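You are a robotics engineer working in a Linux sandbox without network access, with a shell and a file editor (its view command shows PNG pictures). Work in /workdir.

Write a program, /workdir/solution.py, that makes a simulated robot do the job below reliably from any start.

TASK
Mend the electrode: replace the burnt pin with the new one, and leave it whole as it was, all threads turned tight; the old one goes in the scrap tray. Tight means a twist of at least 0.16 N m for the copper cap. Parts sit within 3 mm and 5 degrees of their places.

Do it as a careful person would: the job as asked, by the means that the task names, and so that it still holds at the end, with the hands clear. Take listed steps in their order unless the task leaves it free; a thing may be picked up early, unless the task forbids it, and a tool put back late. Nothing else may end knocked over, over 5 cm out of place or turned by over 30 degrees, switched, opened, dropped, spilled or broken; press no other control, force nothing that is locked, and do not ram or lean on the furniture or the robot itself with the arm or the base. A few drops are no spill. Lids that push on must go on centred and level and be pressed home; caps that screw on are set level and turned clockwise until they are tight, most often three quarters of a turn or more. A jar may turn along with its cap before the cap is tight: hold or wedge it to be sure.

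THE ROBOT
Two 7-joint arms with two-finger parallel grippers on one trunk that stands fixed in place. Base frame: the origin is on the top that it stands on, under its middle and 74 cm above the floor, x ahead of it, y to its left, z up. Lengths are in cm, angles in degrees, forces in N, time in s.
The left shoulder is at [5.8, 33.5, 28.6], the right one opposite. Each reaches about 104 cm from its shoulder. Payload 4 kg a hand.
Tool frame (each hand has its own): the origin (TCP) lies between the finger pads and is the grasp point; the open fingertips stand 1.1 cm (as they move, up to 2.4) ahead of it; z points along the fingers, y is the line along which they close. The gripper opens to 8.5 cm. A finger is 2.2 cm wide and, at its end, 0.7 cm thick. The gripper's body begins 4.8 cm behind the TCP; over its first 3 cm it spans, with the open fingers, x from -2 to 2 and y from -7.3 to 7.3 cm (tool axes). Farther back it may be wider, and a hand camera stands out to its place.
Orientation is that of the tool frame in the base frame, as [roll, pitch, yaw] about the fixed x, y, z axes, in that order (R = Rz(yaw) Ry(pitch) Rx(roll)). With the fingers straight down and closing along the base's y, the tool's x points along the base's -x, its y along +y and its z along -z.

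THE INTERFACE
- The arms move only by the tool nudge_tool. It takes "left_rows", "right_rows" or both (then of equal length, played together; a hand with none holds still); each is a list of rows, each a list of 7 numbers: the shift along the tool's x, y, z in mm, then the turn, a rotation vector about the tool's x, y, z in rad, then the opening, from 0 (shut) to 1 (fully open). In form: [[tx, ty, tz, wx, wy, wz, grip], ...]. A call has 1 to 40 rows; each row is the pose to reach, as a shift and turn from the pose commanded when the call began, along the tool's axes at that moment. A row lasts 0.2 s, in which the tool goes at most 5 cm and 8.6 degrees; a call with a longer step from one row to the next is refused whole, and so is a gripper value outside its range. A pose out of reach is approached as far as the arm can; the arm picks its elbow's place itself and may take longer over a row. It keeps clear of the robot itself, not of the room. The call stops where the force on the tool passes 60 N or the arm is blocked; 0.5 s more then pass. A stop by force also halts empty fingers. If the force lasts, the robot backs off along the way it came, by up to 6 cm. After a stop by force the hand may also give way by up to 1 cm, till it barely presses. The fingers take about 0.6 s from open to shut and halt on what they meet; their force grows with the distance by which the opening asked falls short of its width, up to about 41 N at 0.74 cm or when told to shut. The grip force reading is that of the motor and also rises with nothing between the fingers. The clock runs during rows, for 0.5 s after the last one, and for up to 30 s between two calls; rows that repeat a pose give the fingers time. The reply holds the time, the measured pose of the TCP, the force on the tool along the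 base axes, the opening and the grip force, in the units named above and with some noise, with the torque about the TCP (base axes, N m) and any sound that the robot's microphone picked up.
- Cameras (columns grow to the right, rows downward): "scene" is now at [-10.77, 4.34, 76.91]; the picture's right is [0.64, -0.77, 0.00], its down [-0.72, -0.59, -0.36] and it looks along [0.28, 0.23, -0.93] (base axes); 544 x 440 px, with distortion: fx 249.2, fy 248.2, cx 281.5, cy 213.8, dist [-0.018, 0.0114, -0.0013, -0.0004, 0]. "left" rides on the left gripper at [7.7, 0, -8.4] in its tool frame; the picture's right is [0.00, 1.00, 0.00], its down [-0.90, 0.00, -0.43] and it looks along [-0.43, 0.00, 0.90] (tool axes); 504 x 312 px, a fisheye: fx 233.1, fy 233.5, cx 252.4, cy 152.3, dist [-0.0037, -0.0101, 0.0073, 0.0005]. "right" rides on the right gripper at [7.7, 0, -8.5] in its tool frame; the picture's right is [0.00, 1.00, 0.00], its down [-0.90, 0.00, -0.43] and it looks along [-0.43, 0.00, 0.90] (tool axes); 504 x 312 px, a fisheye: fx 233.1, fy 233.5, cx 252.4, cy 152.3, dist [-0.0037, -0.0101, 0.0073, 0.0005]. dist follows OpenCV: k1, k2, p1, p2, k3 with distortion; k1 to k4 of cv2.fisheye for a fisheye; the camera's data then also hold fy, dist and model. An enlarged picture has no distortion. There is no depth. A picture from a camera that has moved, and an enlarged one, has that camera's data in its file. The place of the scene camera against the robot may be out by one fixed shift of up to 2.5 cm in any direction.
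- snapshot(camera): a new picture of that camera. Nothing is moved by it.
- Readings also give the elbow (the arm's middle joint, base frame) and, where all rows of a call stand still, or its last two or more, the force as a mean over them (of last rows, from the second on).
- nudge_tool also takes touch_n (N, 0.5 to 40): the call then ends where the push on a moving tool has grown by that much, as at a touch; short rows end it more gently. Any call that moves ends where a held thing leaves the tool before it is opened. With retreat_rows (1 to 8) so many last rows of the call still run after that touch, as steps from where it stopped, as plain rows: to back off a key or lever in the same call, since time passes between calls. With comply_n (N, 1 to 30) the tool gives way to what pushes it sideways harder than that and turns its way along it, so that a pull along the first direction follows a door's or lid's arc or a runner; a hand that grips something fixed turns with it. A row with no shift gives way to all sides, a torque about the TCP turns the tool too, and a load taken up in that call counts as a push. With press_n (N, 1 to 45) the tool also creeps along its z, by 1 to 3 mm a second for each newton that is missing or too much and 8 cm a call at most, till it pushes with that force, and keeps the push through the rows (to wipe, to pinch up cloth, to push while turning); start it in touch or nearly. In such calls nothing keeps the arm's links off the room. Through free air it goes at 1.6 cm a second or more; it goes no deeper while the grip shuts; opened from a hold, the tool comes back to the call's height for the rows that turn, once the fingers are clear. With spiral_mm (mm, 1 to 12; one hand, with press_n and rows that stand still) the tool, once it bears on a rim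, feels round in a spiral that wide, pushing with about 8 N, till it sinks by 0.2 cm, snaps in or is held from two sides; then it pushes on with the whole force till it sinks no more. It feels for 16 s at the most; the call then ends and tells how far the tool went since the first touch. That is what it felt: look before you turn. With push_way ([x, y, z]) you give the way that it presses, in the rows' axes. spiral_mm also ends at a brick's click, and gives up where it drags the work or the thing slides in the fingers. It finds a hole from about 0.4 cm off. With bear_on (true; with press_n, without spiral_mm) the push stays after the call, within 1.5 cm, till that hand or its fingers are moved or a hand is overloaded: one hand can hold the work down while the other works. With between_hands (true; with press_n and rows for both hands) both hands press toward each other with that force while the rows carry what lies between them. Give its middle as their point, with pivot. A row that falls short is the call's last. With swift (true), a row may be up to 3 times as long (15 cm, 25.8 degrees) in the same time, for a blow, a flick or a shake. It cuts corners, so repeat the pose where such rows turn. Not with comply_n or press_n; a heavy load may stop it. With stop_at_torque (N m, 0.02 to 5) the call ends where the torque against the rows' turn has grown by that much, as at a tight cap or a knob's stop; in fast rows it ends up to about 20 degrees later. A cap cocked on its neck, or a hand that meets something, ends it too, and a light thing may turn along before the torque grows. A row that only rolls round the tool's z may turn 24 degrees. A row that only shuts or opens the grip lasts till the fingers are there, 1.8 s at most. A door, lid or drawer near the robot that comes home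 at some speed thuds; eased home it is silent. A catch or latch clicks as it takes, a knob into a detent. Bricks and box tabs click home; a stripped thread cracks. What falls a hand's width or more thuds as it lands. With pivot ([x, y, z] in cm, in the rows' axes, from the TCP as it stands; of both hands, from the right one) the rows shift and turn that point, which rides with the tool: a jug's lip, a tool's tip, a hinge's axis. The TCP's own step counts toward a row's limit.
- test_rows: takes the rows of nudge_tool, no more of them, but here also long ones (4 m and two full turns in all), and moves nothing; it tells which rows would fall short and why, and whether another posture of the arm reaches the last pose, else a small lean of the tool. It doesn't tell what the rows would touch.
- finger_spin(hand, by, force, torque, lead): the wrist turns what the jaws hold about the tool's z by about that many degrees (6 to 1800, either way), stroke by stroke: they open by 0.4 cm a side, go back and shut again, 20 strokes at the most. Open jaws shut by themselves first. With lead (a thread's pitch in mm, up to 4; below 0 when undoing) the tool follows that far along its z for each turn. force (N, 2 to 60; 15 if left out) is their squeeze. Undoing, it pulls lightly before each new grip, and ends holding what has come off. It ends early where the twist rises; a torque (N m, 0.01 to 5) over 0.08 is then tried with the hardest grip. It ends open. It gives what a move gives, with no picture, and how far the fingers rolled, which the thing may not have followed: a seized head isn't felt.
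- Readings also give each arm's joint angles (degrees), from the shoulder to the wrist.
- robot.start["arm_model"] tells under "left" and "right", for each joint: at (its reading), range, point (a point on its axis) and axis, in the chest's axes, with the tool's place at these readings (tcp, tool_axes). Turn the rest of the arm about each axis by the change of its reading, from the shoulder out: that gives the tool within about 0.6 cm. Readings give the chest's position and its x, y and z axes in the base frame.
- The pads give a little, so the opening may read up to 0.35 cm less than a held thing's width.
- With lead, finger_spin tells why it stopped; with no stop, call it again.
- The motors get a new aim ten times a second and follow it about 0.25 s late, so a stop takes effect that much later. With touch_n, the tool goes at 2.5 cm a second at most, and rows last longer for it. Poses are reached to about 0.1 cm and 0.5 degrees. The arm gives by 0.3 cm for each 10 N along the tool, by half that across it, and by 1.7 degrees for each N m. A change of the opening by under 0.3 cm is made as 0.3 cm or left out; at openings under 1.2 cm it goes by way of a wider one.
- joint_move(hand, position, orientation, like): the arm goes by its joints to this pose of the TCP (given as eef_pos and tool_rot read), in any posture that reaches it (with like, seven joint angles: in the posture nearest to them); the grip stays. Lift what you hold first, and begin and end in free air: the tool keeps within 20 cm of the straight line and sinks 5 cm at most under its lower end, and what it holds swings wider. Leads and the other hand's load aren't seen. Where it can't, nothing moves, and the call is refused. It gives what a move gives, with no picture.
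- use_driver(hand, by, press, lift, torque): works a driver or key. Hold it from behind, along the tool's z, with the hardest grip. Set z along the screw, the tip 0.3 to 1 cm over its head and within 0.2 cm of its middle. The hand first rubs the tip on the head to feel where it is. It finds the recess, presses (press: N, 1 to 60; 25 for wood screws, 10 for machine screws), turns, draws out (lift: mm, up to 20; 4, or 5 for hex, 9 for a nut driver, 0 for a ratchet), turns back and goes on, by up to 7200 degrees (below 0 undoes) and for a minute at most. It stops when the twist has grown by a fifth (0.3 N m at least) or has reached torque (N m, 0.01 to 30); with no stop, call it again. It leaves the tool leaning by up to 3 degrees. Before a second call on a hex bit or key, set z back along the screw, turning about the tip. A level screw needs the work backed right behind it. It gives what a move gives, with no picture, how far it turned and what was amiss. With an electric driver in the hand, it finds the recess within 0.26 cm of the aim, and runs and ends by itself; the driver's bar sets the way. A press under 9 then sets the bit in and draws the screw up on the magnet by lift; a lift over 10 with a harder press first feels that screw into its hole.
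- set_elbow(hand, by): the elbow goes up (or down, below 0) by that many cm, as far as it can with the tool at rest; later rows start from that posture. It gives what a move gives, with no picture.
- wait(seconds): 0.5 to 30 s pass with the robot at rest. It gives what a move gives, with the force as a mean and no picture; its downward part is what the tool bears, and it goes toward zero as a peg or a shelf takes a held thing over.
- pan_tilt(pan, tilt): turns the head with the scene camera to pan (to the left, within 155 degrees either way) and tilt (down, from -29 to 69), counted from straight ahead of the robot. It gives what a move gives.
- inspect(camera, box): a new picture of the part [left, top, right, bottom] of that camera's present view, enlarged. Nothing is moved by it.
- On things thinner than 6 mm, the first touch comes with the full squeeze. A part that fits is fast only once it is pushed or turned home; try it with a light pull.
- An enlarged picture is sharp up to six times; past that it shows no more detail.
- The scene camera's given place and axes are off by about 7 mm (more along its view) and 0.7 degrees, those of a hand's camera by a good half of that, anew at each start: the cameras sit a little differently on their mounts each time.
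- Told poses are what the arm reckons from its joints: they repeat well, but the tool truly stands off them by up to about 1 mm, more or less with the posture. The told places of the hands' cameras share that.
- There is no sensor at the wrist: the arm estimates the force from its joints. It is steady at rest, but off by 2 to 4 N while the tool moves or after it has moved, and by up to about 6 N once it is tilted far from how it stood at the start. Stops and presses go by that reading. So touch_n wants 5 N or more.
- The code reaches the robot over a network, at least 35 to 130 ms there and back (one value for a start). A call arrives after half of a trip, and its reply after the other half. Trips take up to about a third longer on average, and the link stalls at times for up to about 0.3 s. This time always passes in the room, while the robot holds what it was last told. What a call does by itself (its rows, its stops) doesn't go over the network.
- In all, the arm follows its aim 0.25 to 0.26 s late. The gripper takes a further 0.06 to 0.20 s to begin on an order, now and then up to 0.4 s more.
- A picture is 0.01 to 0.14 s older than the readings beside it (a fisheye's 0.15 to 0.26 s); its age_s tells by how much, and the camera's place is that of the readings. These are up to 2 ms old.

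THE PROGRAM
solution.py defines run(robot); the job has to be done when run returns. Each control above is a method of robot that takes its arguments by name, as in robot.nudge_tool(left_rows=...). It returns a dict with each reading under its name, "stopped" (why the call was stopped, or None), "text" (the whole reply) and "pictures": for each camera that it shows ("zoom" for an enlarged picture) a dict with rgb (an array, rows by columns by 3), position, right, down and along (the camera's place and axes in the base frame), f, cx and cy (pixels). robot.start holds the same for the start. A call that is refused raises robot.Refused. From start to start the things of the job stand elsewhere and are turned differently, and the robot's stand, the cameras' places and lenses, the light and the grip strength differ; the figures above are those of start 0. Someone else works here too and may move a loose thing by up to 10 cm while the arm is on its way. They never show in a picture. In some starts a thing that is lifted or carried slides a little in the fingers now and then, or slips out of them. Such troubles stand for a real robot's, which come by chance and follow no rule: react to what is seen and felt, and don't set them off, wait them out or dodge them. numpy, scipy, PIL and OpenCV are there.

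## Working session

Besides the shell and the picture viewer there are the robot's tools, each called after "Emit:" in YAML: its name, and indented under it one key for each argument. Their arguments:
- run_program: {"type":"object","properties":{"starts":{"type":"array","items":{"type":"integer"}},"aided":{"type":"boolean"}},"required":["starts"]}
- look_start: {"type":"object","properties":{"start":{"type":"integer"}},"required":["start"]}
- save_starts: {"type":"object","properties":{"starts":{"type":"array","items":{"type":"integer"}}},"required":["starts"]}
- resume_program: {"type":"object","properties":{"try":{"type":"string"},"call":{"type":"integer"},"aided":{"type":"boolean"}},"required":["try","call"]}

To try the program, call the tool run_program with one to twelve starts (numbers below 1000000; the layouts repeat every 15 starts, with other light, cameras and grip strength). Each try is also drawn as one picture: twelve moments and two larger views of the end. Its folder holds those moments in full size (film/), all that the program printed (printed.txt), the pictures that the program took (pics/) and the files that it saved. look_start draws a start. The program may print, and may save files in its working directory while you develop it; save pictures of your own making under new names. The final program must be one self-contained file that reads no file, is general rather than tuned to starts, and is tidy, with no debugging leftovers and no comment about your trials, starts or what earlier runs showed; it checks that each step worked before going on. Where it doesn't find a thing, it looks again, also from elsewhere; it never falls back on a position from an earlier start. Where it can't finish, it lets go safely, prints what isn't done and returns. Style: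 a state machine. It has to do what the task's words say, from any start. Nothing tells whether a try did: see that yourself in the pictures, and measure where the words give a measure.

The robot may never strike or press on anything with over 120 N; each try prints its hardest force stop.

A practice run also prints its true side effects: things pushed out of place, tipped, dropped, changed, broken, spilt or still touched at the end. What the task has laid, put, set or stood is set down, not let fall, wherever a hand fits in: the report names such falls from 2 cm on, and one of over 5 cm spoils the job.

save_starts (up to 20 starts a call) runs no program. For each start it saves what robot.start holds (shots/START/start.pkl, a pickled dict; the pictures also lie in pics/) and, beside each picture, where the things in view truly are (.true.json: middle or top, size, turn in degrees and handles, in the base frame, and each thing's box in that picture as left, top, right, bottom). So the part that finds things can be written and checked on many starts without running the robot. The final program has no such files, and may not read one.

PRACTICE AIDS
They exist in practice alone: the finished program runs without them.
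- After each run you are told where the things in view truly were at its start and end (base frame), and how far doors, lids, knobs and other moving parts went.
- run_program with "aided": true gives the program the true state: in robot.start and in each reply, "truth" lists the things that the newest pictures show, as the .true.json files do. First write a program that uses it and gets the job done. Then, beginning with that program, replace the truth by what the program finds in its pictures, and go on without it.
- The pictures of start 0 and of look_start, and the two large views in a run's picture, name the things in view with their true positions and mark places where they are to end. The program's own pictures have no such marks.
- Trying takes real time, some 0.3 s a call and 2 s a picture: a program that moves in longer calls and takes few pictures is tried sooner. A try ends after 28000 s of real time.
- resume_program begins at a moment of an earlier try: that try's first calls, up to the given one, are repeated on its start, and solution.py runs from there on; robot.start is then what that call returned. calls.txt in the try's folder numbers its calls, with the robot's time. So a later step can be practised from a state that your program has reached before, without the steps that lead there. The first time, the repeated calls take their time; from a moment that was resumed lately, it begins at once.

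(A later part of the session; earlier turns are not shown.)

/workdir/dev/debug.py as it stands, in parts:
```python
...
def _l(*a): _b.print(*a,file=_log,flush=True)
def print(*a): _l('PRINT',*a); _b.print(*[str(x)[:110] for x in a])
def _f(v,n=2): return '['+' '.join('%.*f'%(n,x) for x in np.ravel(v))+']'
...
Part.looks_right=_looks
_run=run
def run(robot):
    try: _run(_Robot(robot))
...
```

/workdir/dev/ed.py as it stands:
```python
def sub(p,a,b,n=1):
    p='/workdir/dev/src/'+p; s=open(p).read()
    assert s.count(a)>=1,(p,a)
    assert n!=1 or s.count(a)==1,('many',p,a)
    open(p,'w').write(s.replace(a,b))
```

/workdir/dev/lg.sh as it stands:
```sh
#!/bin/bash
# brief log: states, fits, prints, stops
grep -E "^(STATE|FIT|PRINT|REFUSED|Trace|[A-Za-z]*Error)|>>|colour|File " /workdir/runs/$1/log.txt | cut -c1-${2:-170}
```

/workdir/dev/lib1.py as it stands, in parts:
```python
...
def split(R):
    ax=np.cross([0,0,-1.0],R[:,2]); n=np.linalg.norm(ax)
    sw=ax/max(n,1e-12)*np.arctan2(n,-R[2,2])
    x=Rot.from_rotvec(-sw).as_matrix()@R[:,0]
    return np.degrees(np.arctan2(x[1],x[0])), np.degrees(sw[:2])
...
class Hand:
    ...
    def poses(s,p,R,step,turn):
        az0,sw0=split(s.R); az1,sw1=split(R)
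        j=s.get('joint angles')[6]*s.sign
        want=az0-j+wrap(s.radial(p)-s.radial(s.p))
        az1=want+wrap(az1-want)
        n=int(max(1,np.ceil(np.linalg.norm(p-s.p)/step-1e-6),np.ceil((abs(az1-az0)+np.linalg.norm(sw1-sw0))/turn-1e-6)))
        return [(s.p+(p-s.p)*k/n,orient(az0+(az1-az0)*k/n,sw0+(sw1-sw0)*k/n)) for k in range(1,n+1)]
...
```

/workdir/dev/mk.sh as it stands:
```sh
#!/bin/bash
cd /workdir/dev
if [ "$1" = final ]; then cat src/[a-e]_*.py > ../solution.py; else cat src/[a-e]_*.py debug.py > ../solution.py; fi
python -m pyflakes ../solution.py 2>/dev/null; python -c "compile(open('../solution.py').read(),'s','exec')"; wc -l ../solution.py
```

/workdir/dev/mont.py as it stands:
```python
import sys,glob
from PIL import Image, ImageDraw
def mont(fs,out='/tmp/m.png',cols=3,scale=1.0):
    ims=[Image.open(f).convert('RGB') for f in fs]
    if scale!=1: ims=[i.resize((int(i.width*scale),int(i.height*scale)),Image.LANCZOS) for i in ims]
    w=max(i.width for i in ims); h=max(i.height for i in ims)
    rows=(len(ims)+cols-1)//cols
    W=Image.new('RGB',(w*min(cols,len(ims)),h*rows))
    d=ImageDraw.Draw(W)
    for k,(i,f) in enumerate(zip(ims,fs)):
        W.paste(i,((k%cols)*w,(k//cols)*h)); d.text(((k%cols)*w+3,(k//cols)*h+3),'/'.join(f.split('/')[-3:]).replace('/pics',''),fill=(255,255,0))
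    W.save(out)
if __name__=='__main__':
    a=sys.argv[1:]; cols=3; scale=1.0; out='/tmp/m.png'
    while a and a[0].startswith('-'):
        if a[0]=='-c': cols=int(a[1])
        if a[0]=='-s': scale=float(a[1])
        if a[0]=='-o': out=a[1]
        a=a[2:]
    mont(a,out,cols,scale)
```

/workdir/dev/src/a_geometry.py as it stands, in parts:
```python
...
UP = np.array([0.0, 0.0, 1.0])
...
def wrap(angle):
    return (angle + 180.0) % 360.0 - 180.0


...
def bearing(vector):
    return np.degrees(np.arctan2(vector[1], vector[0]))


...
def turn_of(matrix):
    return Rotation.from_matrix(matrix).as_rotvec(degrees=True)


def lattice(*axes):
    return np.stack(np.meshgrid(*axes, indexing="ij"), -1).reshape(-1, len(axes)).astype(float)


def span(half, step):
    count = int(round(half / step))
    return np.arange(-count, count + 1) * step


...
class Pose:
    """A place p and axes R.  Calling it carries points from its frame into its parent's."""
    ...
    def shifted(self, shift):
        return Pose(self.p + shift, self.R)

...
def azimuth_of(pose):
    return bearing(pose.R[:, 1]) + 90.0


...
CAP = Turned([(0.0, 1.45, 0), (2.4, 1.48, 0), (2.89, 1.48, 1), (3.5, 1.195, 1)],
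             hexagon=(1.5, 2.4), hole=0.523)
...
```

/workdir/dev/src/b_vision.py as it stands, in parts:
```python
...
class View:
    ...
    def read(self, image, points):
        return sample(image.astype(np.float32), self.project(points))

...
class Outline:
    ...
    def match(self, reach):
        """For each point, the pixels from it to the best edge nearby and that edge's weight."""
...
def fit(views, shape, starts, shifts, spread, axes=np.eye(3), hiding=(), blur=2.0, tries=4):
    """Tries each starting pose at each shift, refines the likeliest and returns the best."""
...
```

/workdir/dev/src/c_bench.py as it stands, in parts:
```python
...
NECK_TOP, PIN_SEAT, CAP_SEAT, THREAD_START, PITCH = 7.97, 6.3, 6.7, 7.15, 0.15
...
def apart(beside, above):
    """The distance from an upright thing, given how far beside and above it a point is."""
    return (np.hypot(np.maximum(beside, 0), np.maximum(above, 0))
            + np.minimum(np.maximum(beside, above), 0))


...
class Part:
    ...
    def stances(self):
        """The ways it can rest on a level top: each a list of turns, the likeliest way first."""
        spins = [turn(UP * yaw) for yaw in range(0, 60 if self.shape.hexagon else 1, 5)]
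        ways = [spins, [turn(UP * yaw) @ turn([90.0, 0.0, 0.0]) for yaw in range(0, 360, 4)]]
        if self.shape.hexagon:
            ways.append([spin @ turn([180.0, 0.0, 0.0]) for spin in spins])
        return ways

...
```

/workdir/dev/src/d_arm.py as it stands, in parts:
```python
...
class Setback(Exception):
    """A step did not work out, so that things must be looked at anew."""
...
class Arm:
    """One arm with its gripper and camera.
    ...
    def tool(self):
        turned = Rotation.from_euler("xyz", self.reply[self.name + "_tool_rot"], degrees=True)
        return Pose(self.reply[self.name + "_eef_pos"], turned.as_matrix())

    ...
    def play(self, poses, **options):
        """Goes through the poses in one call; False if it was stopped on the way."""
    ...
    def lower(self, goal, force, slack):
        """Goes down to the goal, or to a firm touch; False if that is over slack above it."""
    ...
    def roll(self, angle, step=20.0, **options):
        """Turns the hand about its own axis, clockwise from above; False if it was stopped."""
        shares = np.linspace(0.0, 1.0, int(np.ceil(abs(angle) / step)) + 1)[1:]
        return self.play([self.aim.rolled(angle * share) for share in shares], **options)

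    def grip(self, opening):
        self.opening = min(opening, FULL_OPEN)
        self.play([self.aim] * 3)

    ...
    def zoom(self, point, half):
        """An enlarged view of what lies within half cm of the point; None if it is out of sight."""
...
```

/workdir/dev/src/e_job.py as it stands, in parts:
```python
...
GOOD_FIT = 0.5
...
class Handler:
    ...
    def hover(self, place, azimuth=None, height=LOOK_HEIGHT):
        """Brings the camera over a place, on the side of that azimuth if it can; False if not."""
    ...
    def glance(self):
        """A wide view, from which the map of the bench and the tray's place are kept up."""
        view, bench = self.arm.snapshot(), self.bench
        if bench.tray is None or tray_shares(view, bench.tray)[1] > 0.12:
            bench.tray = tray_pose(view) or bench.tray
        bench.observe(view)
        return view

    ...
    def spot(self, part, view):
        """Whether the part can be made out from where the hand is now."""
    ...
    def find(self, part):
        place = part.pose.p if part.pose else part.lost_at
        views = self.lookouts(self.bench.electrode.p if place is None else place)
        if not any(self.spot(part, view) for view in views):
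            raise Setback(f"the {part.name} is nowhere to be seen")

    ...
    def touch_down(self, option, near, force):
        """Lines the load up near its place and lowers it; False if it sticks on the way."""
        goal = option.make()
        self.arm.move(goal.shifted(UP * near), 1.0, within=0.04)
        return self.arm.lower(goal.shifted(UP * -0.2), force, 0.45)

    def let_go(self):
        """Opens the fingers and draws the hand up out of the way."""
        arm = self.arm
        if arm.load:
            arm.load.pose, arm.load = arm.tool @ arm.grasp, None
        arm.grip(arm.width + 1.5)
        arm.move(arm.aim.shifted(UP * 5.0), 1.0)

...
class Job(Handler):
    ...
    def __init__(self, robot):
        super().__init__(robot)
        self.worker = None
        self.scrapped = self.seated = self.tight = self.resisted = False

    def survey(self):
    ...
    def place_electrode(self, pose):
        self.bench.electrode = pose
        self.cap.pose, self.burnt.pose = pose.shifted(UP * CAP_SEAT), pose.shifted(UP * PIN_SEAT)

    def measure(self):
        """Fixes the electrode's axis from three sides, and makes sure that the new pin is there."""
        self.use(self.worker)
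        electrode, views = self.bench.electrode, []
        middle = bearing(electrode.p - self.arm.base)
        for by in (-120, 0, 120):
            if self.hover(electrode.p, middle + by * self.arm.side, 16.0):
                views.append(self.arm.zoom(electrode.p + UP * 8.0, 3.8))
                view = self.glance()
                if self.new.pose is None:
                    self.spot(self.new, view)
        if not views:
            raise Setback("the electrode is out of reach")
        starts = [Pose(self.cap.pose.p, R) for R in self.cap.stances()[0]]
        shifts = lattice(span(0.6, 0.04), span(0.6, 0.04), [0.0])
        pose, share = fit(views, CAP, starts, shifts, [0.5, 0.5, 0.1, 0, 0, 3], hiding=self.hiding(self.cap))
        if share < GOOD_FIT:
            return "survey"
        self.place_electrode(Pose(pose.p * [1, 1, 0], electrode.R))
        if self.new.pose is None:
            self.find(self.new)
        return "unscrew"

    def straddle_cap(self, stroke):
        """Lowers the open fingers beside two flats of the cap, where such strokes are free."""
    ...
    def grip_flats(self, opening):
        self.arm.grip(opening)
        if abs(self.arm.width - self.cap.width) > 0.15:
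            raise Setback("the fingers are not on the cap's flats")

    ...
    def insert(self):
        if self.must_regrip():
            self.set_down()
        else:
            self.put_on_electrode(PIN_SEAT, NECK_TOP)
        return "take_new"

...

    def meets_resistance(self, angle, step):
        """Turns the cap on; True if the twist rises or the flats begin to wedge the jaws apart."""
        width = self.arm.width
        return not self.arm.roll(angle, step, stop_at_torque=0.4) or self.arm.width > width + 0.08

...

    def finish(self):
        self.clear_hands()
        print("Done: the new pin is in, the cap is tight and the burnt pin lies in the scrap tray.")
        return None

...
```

View /tmp/m.png

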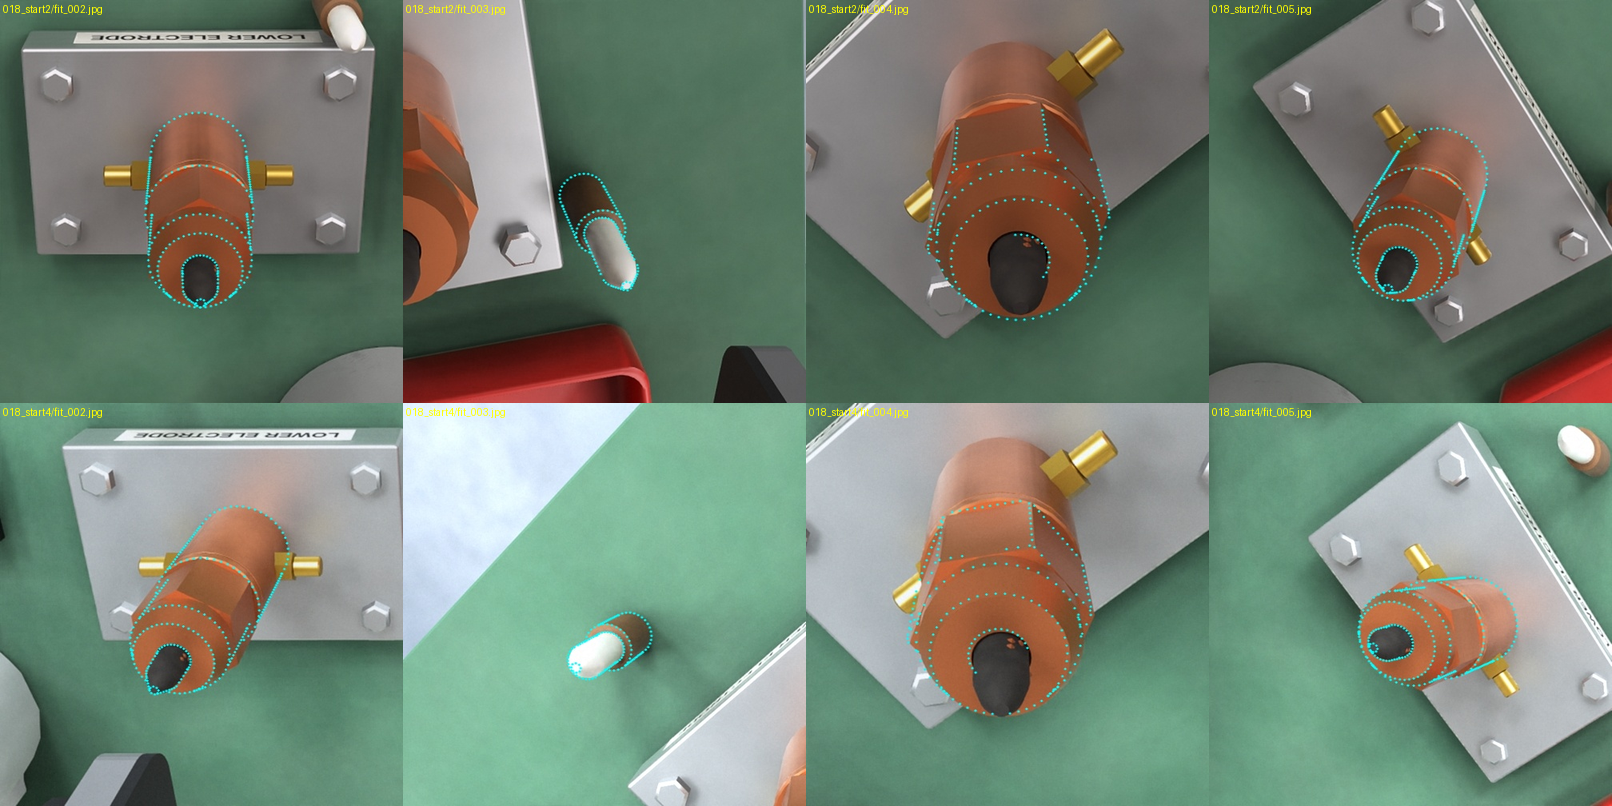

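```bash
cd /workdir/dev; python - <<'EOF'
from ed import sub
E='e_job.py'
sub(E,'''        electrode, views = self.bench.electrode, []
        middle = bearing(electrode.p - self.arm.base)
        for by in (-120, 0, 120):
            if self.hover(electrode.p, middle + by * self.arm.side, 16.0):
                views.append(self.arm.zoom(electrode.p + UP * 8.0, 3.8))
                view = self.glance()
                if self.new.pose is None:
                    self.spot(self.new, view)
        if not views:
            raise Setback("the electrode is out of reach")
        starts = [Pose(self.cap.pose.p, R) for R in self.cap.stances()[0]]
        shifts = lattice(span(0.6, 0.04), span(0.6, 0.04), [0.0])
        pose, share = fit(views, CAP, starts, shifts, [0.5, 0.5, 0.1, 0, 0, 3], hiding=self.hiding(self.cap))
        if share < GOOD_FIT:
            return "survey"
        self.place_electrode(Pose(pose.p * [1, 1, 0], electrode.R))
''','''        electrode, places = self.bench.electrode, []
        middle = bearing(electrode.p - self.arm.base)
        starts = [Pose(self.cap.pose.p, R) for R in self.cap.stances()[0]]
        shifts = lattice(span(0.6, 0.04), span(0.6, 0.04), [0.0])
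        for by in (-120, 0, 120):
            if self.hover(electrode.p, middle + by * self.arm.side, 16.0):
                close = self.arm.zoom(electrode.p + UP * 8.0, 3.8)
                pose, share = fit([close], CAP, starts, shifts, [0.5, 0.5, 0.02, 0.0, 0.0, 3.0],
                                  hiding=self.hiding(self.cap))
                places += [pose.p * [1, 1, 0]] if share > GOOD_FIT else []
                view = self.glance()
                if self.new.pose is None:
                    self.spot(self.new, view)
        if not places:
            return "survey"
        self.place_electrode(Pose(np.mean(places, axis=0), electrode.R))
''')
sub(E,'''        return self.arm.lower(goal.shifted(UP * -0.2), force, 0.45)''','''        return self.arm.lower(goal.shifted(UP * -0.2), force, 0.45 if self.arm.load is self.cap else 0.8)''')
EOF
./mk.sh; awk '/STATE put_cap/,0' ../runs/018_start1/log.txt | grep -v -e test -e snapshot -e inspect | cut -c1-125 | awk 'NR<22 || NR>58'
```

```text
1535 ../solution.py
STATE put_cap
  208 t295 nudge r[22.92 12.04 16.85] az160.0 ln0.1 F[1 2 -1] Tz-0.19 w3.01 gf34 
  209 t298 nudge r[14.59 8.03 16.79] az100.0 ln0.0 F[1 1 -2] Tz0.09 w3.01 gf34 
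FIT 23 see_grasp CAP q0.86 [14.65 8.01 13.89] tilt 0.2 yaw 100 grasp [-0.03 0.00 2.90] slant 0.1 ERR [0.15 0.01 -0.06] tilt 0
  211 t300 nudge r[14.57 7.94 15.18] az100.0 ln0.0 F[1 2 -1] Tz0.12 w3.01 gf34 
  212 t301 nudge r[14.63 8.08 15.26] az100.0 ln0.5 F[2 1 -2] Tz0.04 w3.01 gf34 
  213 t302 nudge r[14.61 7.95 15.16] az100.0 ln-0.1 F[2 1 -2] Tz0.19 w3.01 gf34 
  214 t308 nudge r[14.65 7.96 10.04] az100.0 ln0.0 F[3 2 2] Tz0.08 w3.01 gf34 touch_n 
  215 t310 nudge r[14.65 7.96 10.04] az100.0 ln0.0 F[2 2 -0] Tz0.07 w4.56 gf0 
  216 t312 nudge r[14.65 7.93 14.86] az100.0 ln0.0 F[2 1 -2] Tz-0.05 w4.56 gf0 
STATE take_cap
  218 t314 nudge r[14.63 7.99 17.98] az100.0 ln0.0 F[2 0 -1] Tz-0.05 w4.56 gf0 
  219 t315 nudge r[14.66 7.87 17.98] az100.0 ln0.0 F[-0 0 -2] Tz-0.03 w4.56 gf0 
FIT 24 see_on_electrode CAP q0.86 [14.64 7.97 7.18] tilt 0.2 yaw 40  ERR [0.14 -0.02 0.03] tilt 0 copper cap 0.7s
STATE tighten
  222 t317 nudge r[14.66 7.87 17.98] az100.0 ln0.0 F[-0 0 -2] Tz-0.03 w4.56 gf0 
  224 t318 nudge r[14.65 7.97 16.55] az100.0 ln0.0 F[1 1 0] Tz0.11 w4.56 gf0 
  225 t320 nudge r[14.69 7.89 13.23] az100.0 ln0.0 F[1 1 2] Tz0.07 w4.56 gf0 
  226 t321 nudge r[14.63 7.98 13.23] az100.0 ln0.0 F[0 1 0] Tz0.10 w4.56 gf0 
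  227 t325 nudge r[14.56 8.01 10.00] az100.0 ln0.0 F[1 1 -0] Tz0.11 w4.56 gf0 touch_n 
  228 t326 nudge r[14.58 8.01 10.00] az100.0 ln0.0 F[0 1 -1] Tz0.12 w4.56 gf0 
  266 t391 nudge r[14.65 7.96 9.72] az100.2 ln-0.1 F[2 1 -1] Tz-0.10 w4.48 gf0 
  267 t393 nudge r[14.65 7.97 9.71] az100.2 ln-0.1 F[3 1 -1] Tz0.01 w3.01 gf20 
  268 t394 nudge r[14.65 7.97 9.71] az100.2 ln-0.1 F[3 0 2] Tz0.02 w3.01 gf21 
  269 t397 nudge r[14.73 7.91 9.68] az-20.3 ln-0.1 F[3 -0 3] Tz0.09 w3.01 gf21 stop_at_torque 
  270 t398 nudge r[14.73 7.92 9.68] az-20.2 ln-0.1 F[3 0 0] Tz0.04 w3.01 gf20 
  271 t399 nudge r[14.68 7.97 9.67] az-19.7 ln-0.1 F[2 2 -0] Tz-0.02 w4.48 gf0 
  272 t402 nudge r[14.67 7.97 9.68] az100.1 ln-0.0 F[0 2 -1] Tz0.01 w4.48 gf0 
  273 t403 nudge r[14.64 7.98 9.69] az100.2 ln-0.1 F[1 2 -1] Tz0.01 w3.01 gf21 
  274 t404 nudge r[14.64 7.98 9.69] az100.2 ln-0.1 F[1 2 2] Tz0.01 w3.01 gf21 
  275 t407 nudge r[14.75 7.90 9.64] az-20.2 ln-0.1 F[4 0 5] Tz-0.05 w3.01 gf20 stop_at_torque 
  276 t408 nudge r[14.75 7.89 9.64] az-20.2 ln-0.1 F[4 1 2] Tz-0.08 w3.01 gf20 
  277 t409 nudge r[14.62 7.95 9.62] az-19.8 ln-0.1 F[0 2 -1] Tz0.05 w4.48 gf0 
  278 t412 nudge r[14.69 7.97 9.64] az100.4 ln-0.1 F[1 0 -2] Tz-0.02 w4.48 gf0 
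  279 t413 nudge r[14.65 7.96 9.63] az100.4 ln-0.1 F[0 -1 -0] Tz0.04 w3.01 gf20 
  280 t414 nudge r[14.65 7.96 9.63] az100.4 ln-0.1 F[0 -1 2] Tz0.04 w3.01 gf20 
  281 t417 nudge r[14.71 7.91 9.59] az-19.4 ln0.0 F[3 -1 3] Tz0.27 w3.01 gf20 stop_at_torque 
  282 t418 nudge r[14.71 7.91 9.59] az-19.5 ln0.0 F[3 -1 1] Tz0.22 w3.01 gf20 
  283 t419 nudge r[14.68 8.00 9.60] az-20.0 ln0.0 F[2 0 0] Tz-0.02 w4.48 gf0 
  284 t422 nudge r[14.66 7.95 9.60] az100.3 ln-0.2 F[-0 1 -1] Tz-0.05 w4.48 gf0 
  285 t424 nudge r[14.66 7.95 9.59] az100.3 ln-0.2 F[-0 1 -0] Tz0.02 w3.01 gf20 
  286 t424 nudge r[14.66 7.95 9.59] az100.3 ln-0.2 F[-0 0 2] Tz0.04 w3.01 gf20 
  287 t425 nudge r[14.64 7.88 9.55] az96.3 ln-0.2 F[1 -0 -1] Tz0.16 w3.07 gf23 stop_at_torque >> stopped in row 2 (right hand
  288 t427 nudge r[14.60 7.98 9.54] az95.7 ln-0.2 F[1 -1 -2] Tz-0.05 w4.56 gf0 
  289 t429 nudge r[14.61 7.96 14.58] az95.8 ln-0.2 F[0 0 0] Tz-0.08 w4.56 gf0 
STATE take_cap
  291 t430 nudge r[14.58 7.96 18.04] az95.8 ln-0.2 F[1 -0 -1] Tz-0.03 w4.56 gf0 
  292 t432 nudge r[14.56 8.03 18.01] az95.8 ln-0.1 F[1 1 -2] Tz0.00 w4.56 gf0 
FIT 25 see_on_electrode CAP q0.90 [14.67 7.88 6.72] tilt 0.4 yaw 40  ERR [0.17 -0.11 -0.03] tilt 0 copper cap 0.7s
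STATE tighten
  295 t434 nudge r[14.56 8.02 18.01] az95.8 ln-0.1 F[1 1 -2] Tz0.00 w4.56 gf0 
  297 t435 nudge r[14.55 8.07 16.09] az99.4 ln-0.1 F[-0 1 -0] Tz-0.01 w4.56 gf0 
  298 t437 nudge r[14.62 8.02 12.74] az99.4 ln-0.1 F[1 -0 1] Tz0.02 w4.56 gf0 
  299 t440 nudge r[14.64 8.00 9.58] az99.4 ln-0.1 F[1 1 2] Tz0.06 w4.56 gf0 touch_n 
  300 t442 nudge r[14.64 8.01 9.61] az99.4 ln-0.1 F[1 1 2] Tz0.05 w4.56 gf0 
  301 t443 nudge r[14.64 7.95 9.55] az99.7 ln0.2 F[1 2 0] Tz0.16 w4.56 gf0 
  302 t444 nudge r[14.64 7.95 9.56] az99.7 ln0.2 F[1 2 0] Tz0.18 w3.01 gf20 
  303 t445 nudge r[14.64 7.95 9.56] az99.7 ln0.2 F[1 1 3] Tz0.18 w3.01 gf20 
  304 t446 nudge r[14.63 7.95 9.55] az99.7 ln0.2 F[-0 1 -0] Tz0.15 w3.01 gf17 stop_at_torque >> stopped in row 2 (right hand)
  305 t447 nudge r[14.63 7.95 9.55] az99.2 ln0.2 F[1 0 -1] Tz0.04 w4.56 gf0 
  306 t449 nudge r[14.64 7.97 14.56] az99.2 ln0.2 F[0 1 -1] Tz-0.09 w4.56 gf0 
STATE take_cap
  308 t451 nudge r[14.66 7.94 18.03] az99.2 ln0.2 F[1 0 1] Tz-0.08 w4.56 gf0 
FIT 26 see_on_electrode CAP q0.85 [14.69 7.89 6.72] tilt 0.4 yaw 40  ERR [0.19 -0.09 -0.03] tilt 0 copper cap 0.8s
STATE tighten
STATE take_burnt
  312 t454 nudge r[15.51 -8.09 18.03] az99.3 ln0.2 F[0 1 -1] Tz0.00 w4.56 gf0 
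STATE finish
  314 t456 nudge r[15.50 -8.10 24.04] az99.3 ln0.2 F[1 1 -2] Tz-0.03 w4.56 gf0 
PRINT Done: the new pin is in, the cap is tight and the burnt pin lies in the scrap tray.
```

```bash
cd /workdir/dev; python - <<'EOF'
from ed import sub
E='e_job.py'
s=open('src/'+E).read()
a=s.index('    def meets_resistance'); b=s.index('    def finish')
s=s[:a]+'''    def meets_resistance(self, angle):
        """Turns the cap on; True once it holds so fast that its flats wedge the jaws apart."""
        arm, width = self.arm, self.arm.width
        end = azimuth_of(arm.aim) - angle
        for _ in range(6):
            left = wrap(azimuth_of(arm.aim) - end)
            if left < 2.0:
                break
            if not arm.roll(left, 10.0, stop_at_torque=0.4) and arm.width < width + 0.05:
                arm.roll(4.0, 2.0)
            if arm.width >= width + 0.05:
                return True
        return False

    def tighten(self):
        """Screws the cap on till it resists.  It is tight if it is then down on its seat."""
        arm, foot = self.arm, self.cap.pose.p[2]
        self.straddle_cap(120.0)
        for _ in range(12):
            self.grip_flats(2.7)
            arm.play([arm.aim.shifted(UP * -0.12)])
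            resisted = self.meets_resistance(120.0)
            if resisted:
                break
            sunk = np.clip(foot - CAP_SEAT, 0.0, PITCH / 3)
            foot -= sunk
            arm.play([arm.aim.shifted(UP * (0.12 - sunk))])
            arm.grip(4.5)
            arm.roll(-120.0)
        self.let_go()
        self.find(self.cap)
        self.tight = resisted and self.cap.pose.p[2] < CAP_SEAT + 0.2
        return "take_burnt" if self.tight else "unscrew" if resisted else "take_cap"

'''+s[b:]
s=s.replace("self.tight = self.resisted = False","self.tight = False").replace("        self.resisted = False\n        if self.must_regrip","        if self.must_regrip")
open('src/'+E,'w').write(s)
d=open('debug.py').read()
d=d.replace("_run=run\n","""_play=Arm.play
def _pl(self,poses,**o):
    try: return _play(self,poses,**o)
    finally: _l('      off',_f(self.tool.p-poses[-1].p),'%.2f'%np.linalg.norm(turn_of(self.tool.R@poses[-1].R.T)))
Arm.play=_pl
_run=run
""")
open('debug.py','w').write(d)
EOF
grep -n resisted src/e_job.py; ./mk.sh
```

```text
619:            resisted = self.meets_resistance(120.0)
620:            if resisted:
629:        self.tight = resisted and self.cap.pose.p[2] < CAP_SEAT + 0.2
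630:        return "take_burnt" if self.tight else "unscrew" if resisted else "take_cap"
1544 ../solution.py
```

Emit:
run_program:
  starts: [0,2,4,6,8,13]
  aided: true

```text
start 0: the program ran to its end; ended at 396 s after 273 calls; force stops 0; side effects: none; picture: runs/019_start0/film.png
truly, at the start (base frame, cm): pin middle [14.7, 25.6, 2.8], turned -63.0 degrees; copper cap middle [19.5, 23.0, 8.5], turned 90.0 degrees; burnt pin middle [19.5, 23.0, 9.1], turned 90.0 degrees; scrap top [20.5, 7.0, 0.4], turned 90.0 degrees; scrap tray middle [20.5, 7.0, 1.4], turned 90.0 degrees; pin stand middle [21.5, 38.0, 0.8], turned 90.0 degrees
truly, at the end (base frame, cm): pin middle [19.5, 23.0, 9.1], turned -20.0 degrees; copper cap middle [19.5, 23.0, 8.5], turned 143.0 degrees; burnt pin middle [20.6, 6.9, 1.1], turned 10.0 degrees; scrap top [20.5, 7.0, 0.4], turned 90.0 degrees; scrap tray middle [20.5, 7.0, 1.4], turned 90.0 degrees; pin stand middle [21.5, 38.0, 0.8], turned 90.0 degrees; electrode leaflet middle [-10.2, 28.2, 13.3], turned 89.0 degrees
truly, parts that move: sample box lid flap turns from 90 (shut) to 0 (open) degrees: 0 at the start, 0 to 0 on the way, 0 at the end
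Done: the new pin is in, the cap is tight and the burnt pin lies in the scrap tray.

start 2: the program ran to its end; ended at 394 s after 274 calls; force stops 0; side effects: none; picture: runs/019_start2/film.png
truly, at the start (base frame, cm): pin middle [19.6, 3.3, 2.8], turned -126.0 degrees; copper cap middle [14.5, 8.0, 8.5], turned 90.0 degrees; burnt pin middle [14.5, 8.0, 9.1], turned 90.0 degrees; scrap top [15.5, -8.0, 0.4], turned 90.0 degrees; scrap tray middle [15.5, -8.0, 1.4], turned 90.0 degrees; pin stand middle [16.5, 23.0, 0.8], turned 90.0 degrees
truly, at the end (base frame, cm): pin middle [14.5, 8.0, 9.1], turned 155.0 degrees; copper cap middle [14.5, 8.0, 8.5], turned 10.0 degrees; burnt pin middle [15.7, -7.6, 1.1], turned 90.0 degrees; scrap top [15.5, -8.0, 0.4], turned 90.0 degrees; scrap tray middle [15.5, -8.0, 1.4], turned 90.0 degrees; pin stand middle [16.5, 23.0, 0.8], turned 90.0 degrees; electrode leaflet middle [-22.1, 11.3, 13.3], turned 84.0 degrees
Done: the new pin is in, the cap is tight and the burnt pin lies in the scrap tray.

start 4: the program ran to its end; ended at 429 s after 281 calls; force stops 0; side effects: none; picture: runs/019_start4/film.png
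truly, at the start (base frame, cm): pin middle [22.0, 20.7, 2.8], turned -50.0 degrees; copper cap middle [14.5, 18.0, 8.5], turned 90.0 degrees; burnt pin middle [14.5, 18.0, 9.1], turned 90.0 degrees; scrap top [15.5, 2.0, 0.4], turned 90.0 degrees; scrap tray middle [15.5, 2.0, 1.4], turned 90.0 degrees; pin stand middle [16.5, 33.0, 0.8], turned 90.0 degrees
truly, at the end (base frame, cm): pin middle [14.5, 18.0, 9.1], turned -51.0 degrees; copper cap middle [14.5, 18.0, 8.5], turned 130.0 degrees; burnt pin middle [15.5, 1.7, 1.1], turned -151.0 degrees; scrap top [15.5, 2.0, 0.4], turned 90.0 degrees; scrap tray middle [15.5, 2.0, 1.4], turned 90.0 degrees; pin stand middle [16.5, 33.0, 0.8], turned 90.0 degrees; electrode leaflet middle [-15.8, 26.8, 13.3], turned 85.0 degrees
truly, parts that move: sample box lid flap turns from 90 (shut) to 0 (open) degrees: 0 at the start, 0 to 0 on the way, 0 at the end
Done: the new pin is in, the cap is tight and the burnt pin lies in the scrap tray.

start 6: the program ran to its end; ended at 407 s after 278 calls; force stops 0; side effects: none; picture: runs/019_start6/film.png
truly, at the start (base frame, cm): pin middle [8.8, 20.4, 2.8], turned 164.0 degrees; copper cap middle [14.5, 18.0, 8.5], turned 90.0 degrees; burnt pin middle [14.5, 18.0, 9.1], turned 90.0 degrees; scrap top [15.5, 2.0, 0.4], turned 90.0 degrees; scrap tray middle [15.5, 2.0, 1.4], turned 90.0 degrees; pin stand middle [16.5, 33.0, 0.8], turned 90.0 degrees
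truly, at the end (base frame, cm): pin middle [14.5, 18.0, 9.1], turned -156.0 degrees; copper cap middle [14.5, 18.0, 8.5], turned -90.0 degrees; burnt pin middle [15.7, 0.6, 1.1], turned -170.0 degrees; scrap top [15.5, 2.0, 0.4], turned 90.0 degrees; scrap tray middle [15.5, 2.0, 1.4], turned 90.0 degrees; pin stand middle [16.5, 33.0, 0.8], turned 90.0 degrees; electrode leaflet middle [-14.4, 29.2, 13.3], turned 100.0 degrees
truly, parts that move: sample box lid flap turns from 90 (shut) to 0 (open) degrees: 0 at the start, 0 to 0 on the way, 0 at the end
Done: the new pin is in, the cap is tight and the burnt pin lies in the scrap tray.

start 8: the program ran to its end; ended at 444 s after 298 calls; force stops 0; side effects: none; picture: runs/019_start8/film.png
truly, at the start (base frame, cm): pin middle [9.3, 17.4, 2.8], turned 62.0 degrees; copper cap middle [14.5, 18.0, 8.5], turned 90.0 degrees; burnt pin middle [14.5, 18.0, 9.1], turned 90.0 degrees; scrap top [15.5, 2.0, 0.4], turned 90.0 degrees; scrap tray middle [15.5, 2.0, 1.4], turned 90.0 degrees
truly, at the end (base frame, cm): pin middle [14.5, 18.0, 9.1], turned 2.0 degrees; copper cap middle [14.5, 18.0, 8.5], turned 130.0 degrees; burnt pin middle [15.7, 1.7, 1.1], turned -150.0 degrees; scrap top [15.5, 2.0, 0.4], turned 90.0 degrees; scrap tray middle [15.5, 2.0, 1.4], turned 90.0 degrees; pin stand middle [16.5, 33.0, 0.8], turned 90.0 degrees; electrode leaflet middle [-15.7, 28.9, 13.3], turned 100.0 degrees
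truly, parts that move: sample box lid flap turns from 90 (shut) to 0 (open) degrees: 0 at the start, 0 to 0 on the way, 0 at the end
take_cap: the copper cap slipped out of the fingers
Done: the new pin is in, the cap is tight and the burnt pin lies in the scrap tray.

start 13: the program ran to its end; ended at 422 s after 272 calls; force stops 0; side effects: none; picture: runs/019_start13/film.png
truly, at the start (base frame, cm): pin middle [2.7, 10.7, 2.8], turned -106.0 degrees; copper cap middle [14.5, -2.0, 8.5], turned 90.0 degrees; burnt pin middle [14.5, -2.0, 9.1], turned 90.0 degrees; scrap top [15.5, -18.0, 0.4], turned 90.0 degrees; scrap tray middle [15.5, -18.0, 1.4], turned 90.0 degrees; pin stand middle [16.5, 13.0, 0.8], turned 90.0 degrees
truly, at the end (base frame, cm): pin middle [14.5, -2.0, 9.1], turned -146.0 degrees; copper cap middle [14.5, -2.0, 8.5], turned 110.0 degrees; burnt pin middle [15.7, -17.6, 1.1], turned -27.0 degrees; scrap top [15.5, -18.0, 0.4], turned 90.0 degrees; scrap tray middle [15.5, -18.0, 1.4], turned 90.0 degrees; welded offcut middle [19.5, -66.0, 1.1], turned 96.0 degrees; red puck middle [11.5, -66.0, 1.0], turned 90.0 degrees; pin stand middle [16.5, 13.0, 0.8], turned 90.0 degrees; sample box right lid wing middle [19.8, -80.9, 0.2], turned to 0.0 degrees (shut 90.0, open 0.0); sample box lid flap middle [10.5, -74.3, 0.2], turned to 0.0 degrees (shut 90.0, open 0.0); sample box lid middle [10.5, -81.1, 0.2], turned to -0.0 degrees (shut 90.0, open 0.0); sample box right back ear middle [20.7, -88.5, 0.2], turned to 0.0 degrees (shut 90.0, open 0.0); electrode leaflet middle [-20.5, 3.2, 13.3], turned 101.0 degrees
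truly, parts that move: sample box right lid wing turns from 90 (shut) to 0 (open) degrees: 0 at the start, 0 to 0 on the way, 0 at the end; sample box lid flap turns from 90 (shut) to 0 (open) degrees: 0 at the start, 0 to 0 on the way, 0 at the end; sample box lid turns from 90 (shut) to 0 (open) degrees: -0 at the start, -0 to -0 on the way, -0 at the end; sample box right back ear turns from 90 (shut) to 0 (open) degrees: 0 at the start, 0 to 0 on the way, 0 at the end
Done: the new pin is in, the cap is tight and the burnt pin lies in the scrap tray.
```

```bash
cd /workdir/dev; mkdir -p bak; cp -r src bak/v1; ./lg.sh 019_start8 150 | awk '/STATE take_cap/,0' | head -30; cat > stats.py <<'EOF'
import sys,re,glob,collections,numpy as np
D=collections.defaultdict(list)
for pat in sys.argv[1:]:
  for f in sorted(glob.glob('/workdir/runs/%s*/log.txt'%pat)):
    for l in open(f):
        m=re.match(r'FIT (\d+) (\w+) (\w+) q([\d.]+)',l)
        if m:
            e=re.search(r'ERR \[(.*?)\] tilt \S+ (\w+)',l)
            D[m[2],m[3],e[2] if e else ''].append((float(m[4]),f.split('/')[3]+'/'+m[1],[float(x) for x in e[1].split()] if e else [0,0,0]))
for k,v in sorted(D.items()):
    q=np.array([x[0] for x in v]); e=np.array([x[2] for x in v]); v.sort()
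    print(k,len(v),'q min/med %.2f %.2f'%(q.min(),np.median(q)),'err max',np.abs(e).max(0),'mean z %.2f'%e[:,2].mean(),[(x[0],x[1]) for x in v[:2]])
EOF
python stats.py 019
```

```text
STATE take_cap
FIT 19 recheck CAP q0.89 [20.49 -11.98 0.00] tilt 0.0 yaw 80  ERR [-0.01 0.02 -0.05] tilt 0 copper cap 0.3s
FIT 20 recheck CAP q0.93 [20.47 -12.01 0.00] tilt 0.0 yaw 80  ERR [-0.03 -0.01 -0.05] tilt 0 copper cap 0.3s
FIT 21 recheck CAP q0.92 [20.45 -12.04 0.00] tilt 0.0 yaw 80  ERR [-0.05 -0.04 -0.05] tilt 0 copper cap 0.3s
  190 t278 nudge r[20.42 -12.07 6.44] az80.0 ln-0.1 F[-2 1 0] Tz-0.01 w0.00 gf29 >> stopped in row 8 (right hand): the held thing left the tool
PRINT take_cap: the copper cap slipped out of the fingers
STATE recover
STATE take_cap
FIT 22 identify CAP q0.88 [20.70 -11.72 0.00] tilt 0.0 yaw 18  ERR [-0.00 -0.02 -0.05] tilt 0 copper cap 0.6s
FIT 23 recheck CAP q0.93 [20.68 -11.70 0.00] tilt 0.0 yaw 18  ERR [-0.02 -0.00 -0.05] tilt 0 copper cap 0.3s
FIT 24 recheck CAP q0.87 [20.66 -11.71 0.00] tilt 0.0 yaw 18  ERR [-0.04 -0.01 -0.05] tilt 0 copper cap 0.3s
FIT 25 see_grasp CAP q0.84 [20.69 -11.79 3.56] tilt 0.2 yaw 78 grasp [0.01 -0.00 2.93] slant 0.0 ERR [-0.01 -0.10 -0.09] tilt 0 copper cap 0.3s
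STATE put_cap
FIT 26 see_grasp CAP q0.84 [14.50 17.93 13.88] tilt 0.3 yaw 100 grasp [0.01 -0.00 2.92] slant 0.1 ERR [-0.01 -0.07 -0.07] tilt 0 copper cap 0.2s
STATE take_cap
FIT 27 see_on_electrode CAP q0.90 [14.51 17.98 7.17] tilt 0.2 yaw 40  ERR [0.00 -0.03 0.02] tilt 0 copper cap 0.8s
STATE tighten
  287 t432 nudge r[14.50 18.02 9.55] az-143.0 ln-0.4 F[-0 2 1] Tz0.29 w3.07 gf21 stop_at_torque >> stopped in row 2 (right hand): the torque grew by t
FIT 28 see_on_electrode CAP q0.86 [14.46 18.00 6.73] tilt 0.0 yaw 40  ERR [-0.04 -0.00 -0.02] tilt 0 copper cap 0.7s
STATE take_burnt
STATE finish
PRINT Done: the new pin is in, the cap is tight and the burnt pin lies in the scrap tray.
('calibrate', 'OPEN_PADS', '') 7 q min/med 0.95 0.97 err max [0 0 0] mean z 0.00 [(0.95, '019_start0/1'), (0.96, '019_start8/1')]
('identify', 'CAP', 'copper') 1 q min/med 0.88 0.88 err max [0.   0.02 0.05] mean z -0.05 [(0.88, '019_start8/22')]
('identify', 'PIN', 'pin') 7 q min/med 0.39 0.79 err max [0.97 0.56 2.2 ] mean z 0.31 [(0.39, '019_start0/6'), (0.76, '019_start0/5')]
('measure', 'CAP', 'copper') 18 q min/med 0.83 0.89 err max [0.23 0.13 0.06] mean z -0.05 [(0.83, '019_start13/4'), (0.84, '019_start2/3')]
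('recheck', 'CAP', 'copper') 20 q min/med 0.70 0.89 err max [0.21 0.13 0.05] mean z -0.05 [(0.7, '019_start6/22'), (0.77, '019_start13/23')]
('recheck', 'PIN', 'pin') 18 q min/med 0.52 0.70 err max [0.21 0.13 0.  ] mean z 0.00 [(0.52, '019_start0/16'), (0.58, '019_start6/16')]
('see_grasp', 'CAP', 'copper') 26 q min/med 0.53 0.83 err max [0.22 0.13 0.11] mean z -0.05 [(0.53, '019_start0/23'), (0.58, '019_start0/25')]
('see_grasp', 'PIN', 'burnt') 14 q min/med 0.39 0.54 err max [0.14 0.44 1.26] mean z -0.15 [(0.39, '019_start13/12'), (0.41, '019_start6/11')]
('see_grasp', 'PIN', 'pin') 12 q min/med 0.48 0.54 err max [0.25 0.15 0.32] mean z 0.18 [(0.48, '019_start6/17'), (0.49, '019_start0/17')]
('see_on_electrode', 'CAP', 'copper') 18 q min/med 0.78 0.91 err max [0.2  0.12 0.08] mean z -0.02 [(0.78, '019_start0/27'), (0.82, '019_start6/25')]
('see_on_electrode', 'PIN', 'burnt') 6 q min/med 0.66 0.72 err max [0.17 0.1  0.29] mean z 0.18 [(0.66, '019_start6/10'), (0.71, '019_start4/10')]
('see_on_electrode', 'PIN', 'pin') 6 q min/med 0.73 0.77 err max [0.2  0.12 0.19] mean z 0.04 [(0.73, '019_start4/18'), (0.76, '019_start0/19')]
('spot_electrode', 'WHOLE', '') 6 q min/med 0.66 0.71 err max [0 0 0] mean z 0.00 [(0.66, '019_start2/2'), (0.68, '019_start6/2')]
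```

View /workdir/runs/019_start13/film.png

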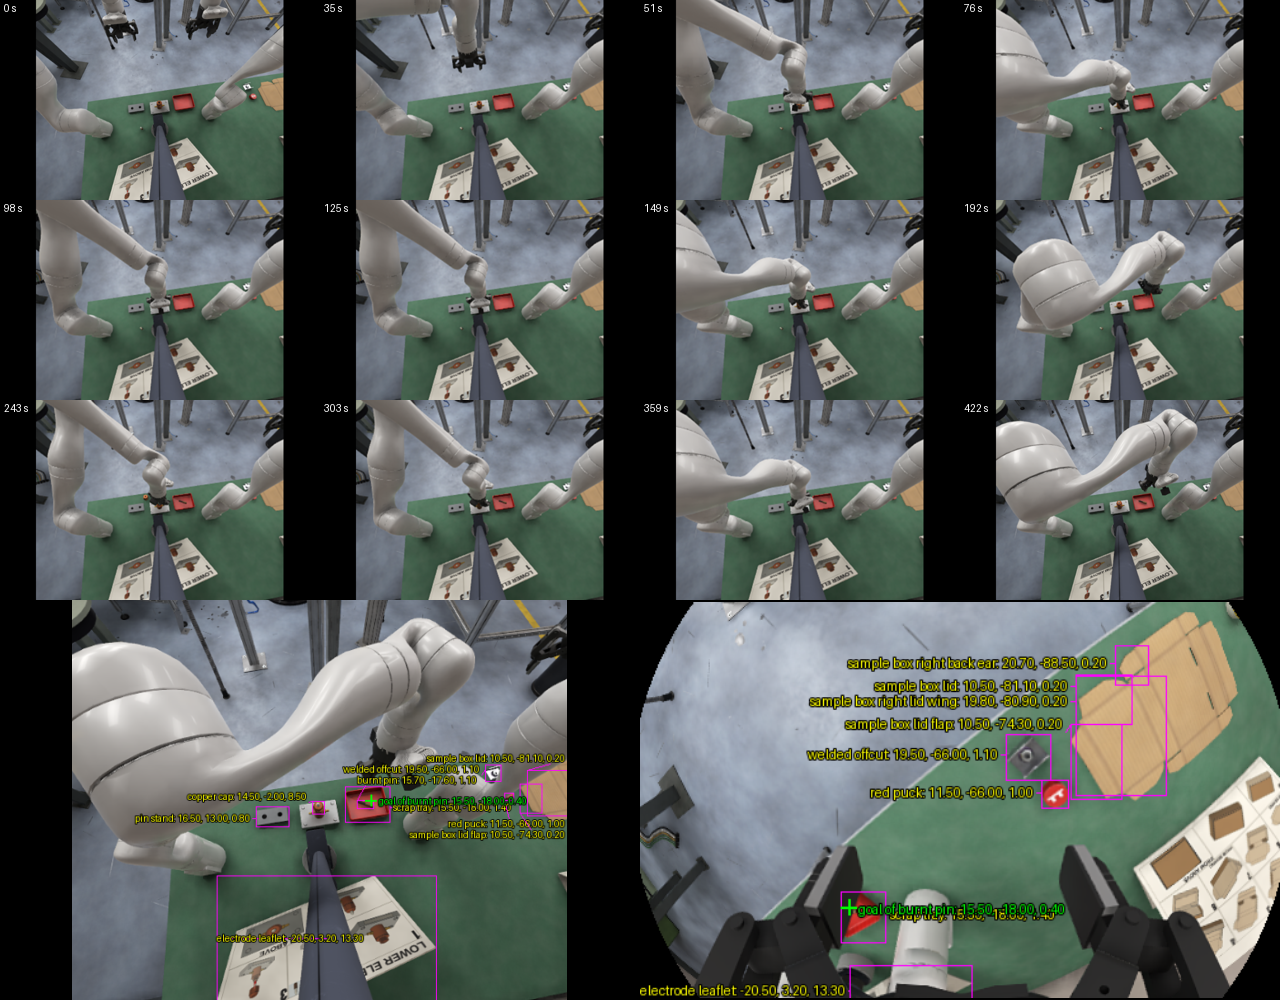

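```bash
cd /workdir/runs; grep -h "see_grasp PIN" 019_start{0,6,13,4}/log.txt | cut -c1-150; python ../dev/mont.py -c 4 -s 0.8 019_start13/fit_01[12].jpg 019_start6/fit_01[12].jpg 019_start6/fit_01[78].jpg 019_start0/fit_017.jpg 019_start0/fit_023.jpg
```

```text
FIT 12 see_grasp PIN q0.56 [19.71 23.12 9.68] tilt 0.3 yaw 100 grasp [0.11 -0.02 5.06] slant -0.1 ERR [0.09 0.02 0.18] tilt 1 burnt pin 0.1s
FIT 13 see_grasp PIN q0.63 [20.19 9.92 5.74] tilt 50.2 yaw 100 grasp [-0.02 -0.01 5.28] slant -0.2 ERR [0.14 -0.10 0.03] tilt 49 burnt pin 0.1s
FIT 17 see_grasp PIN q0.49 [15.03 25.40 3.76] tilt 0.1 yaw -0 grasp [0.03 0.00 5.05] slant -0.1 ERR [0.23 -0.10 0.16] tilt 1 pin 0.1s
FIT 18 see_grasp PIN q0.52 [19.75 22.89 9.85] tilt 0.2 yaw 40 grasp [0.03 0.00 5.22] slant -0.0 ERR [0.25 -0.00 0.05] tilt 0 pin 0.1s
FIT 11 see_grasp PIN q0.41 [14.67 18.13 9.47] tilt 0.3 yaw 80 grasp [-0.00 -0.00 5.21] slant 0.2 ERR [0.09 0.14 0.07] tilt 1 burnt pin 0.1s
FIT 12 see_grasp PIN q0.52 [14.74 18.55 8.51] tilt 21.1 yaw 80 grasp [0.43 -0.01 6.17] slant -21.2 ERR [-0.02 -0.44 -1.08] tilt 1 burnt pin 0.3s
FIT 13 see_grasp PIN q0.51 [15.04 5.12 5.84] tilt 49.8 yaw 100 grasp [0.38 -0.01 6.27] slant -21.2 ERR [0.03 0.12 -1.26] tilt 29 burnt pin 0.1s
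FIT 17 see_grasp PIN q0.48 [8.91 20.42 3.66] tilt 0.3 yaw 0 grasp [-0.02 -0.00 5.12] slant 0.1 ERR [0.11 0.01 0.06] tilt 0 pin 0.1s
FIT 18 see_grasp PIN q0.55 [14.56 18.01 10.28] tilt 0.3 yaw 40 grasp [-0.02 -0.00 4.85] slant 0.3 ERR [0.17 0.10 0.28] tilt 0 pin 0.1s
FIT 12 see_grasp PIN q0.39 [14.64 -2.06 9.64] tilt 0.4 yaw -40 grasp [-0.03 0.01 5.07] slant -0.3 ERR [0.14 -0.04 0.04] tilt 1 burnt pin 0.1s
FIT 13 see_grasp PIN q0.58 [14.42 -1.88 9.21] tilt 0.3 yaw -40 grasp [-0.32 0.01 5.50] slant -0.1 ERR [-0.07 0.14 -0.39] tilt 1 burnt pin 0.2s
FIT 14 see_grasp PIN q0.61 [14.25 -20.39 6.10] tilt 50.0 yaw -121 grasp [-0.26 0.02 5.40] slant 0.0 ERR [0.04 -0.04 -0.20] tilt 50 burnt pin 0.1s
FIT 18 see_grasp PIN q0.60 [2.83 10.67 3.81] tilt 0.2 yaw 0 grasp [-0.04 0.00 4.89] slant -0.1 ERR [0.12 -0.03 0.31] tilt 0 pin 0.1s
FIT 19 see_grasp PIN q0.60 [14.66 -2.03 9.91] tilt 0.4 yaw -40 grasp [-0.04 0.00 4.90] slant -0.1 ERR [0.14 -0.03 0.31] tilt 0 pin 0.1s
FIT 11 see_grasp PIN q0.59 [14.48 17.84 9.38] tilt 0.8 yaw 80 grasp [-0.05 -0.01 5.39] slant 0.6 ERR [-0.02 -0.12 0.08] tilt 0 burnt pin 0.1s
FIT 12 see_grasp PIN q0.62 [13.91 4.32 5.88] tilt 50.0 yaw 119 grasp [-0.09 -0.01 5.46] slant 0.6 ERR [-0.03 -0.04 -0.02] tilt 51 burnt pin 0.1s
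FIT 16 see_grasp PIN q0.67 [22.03 20.62 3.55] tilt 0.5 yaw 100 grasp [-0.04 -0.01 5.18] slant 0.4 ERR [-0.06 -0.06 -0.05] tilt 0 pin 0.2s
FIT 17 see_grasp PIN q0.68 [14.51 17.88 10.02] tilt 0.5 yaw 100 grasp [-0.04 -0.01 5.18] slant 0.6 ERR [-0.08 -0.10 0.02] tilt 0 pin 0.1s
```

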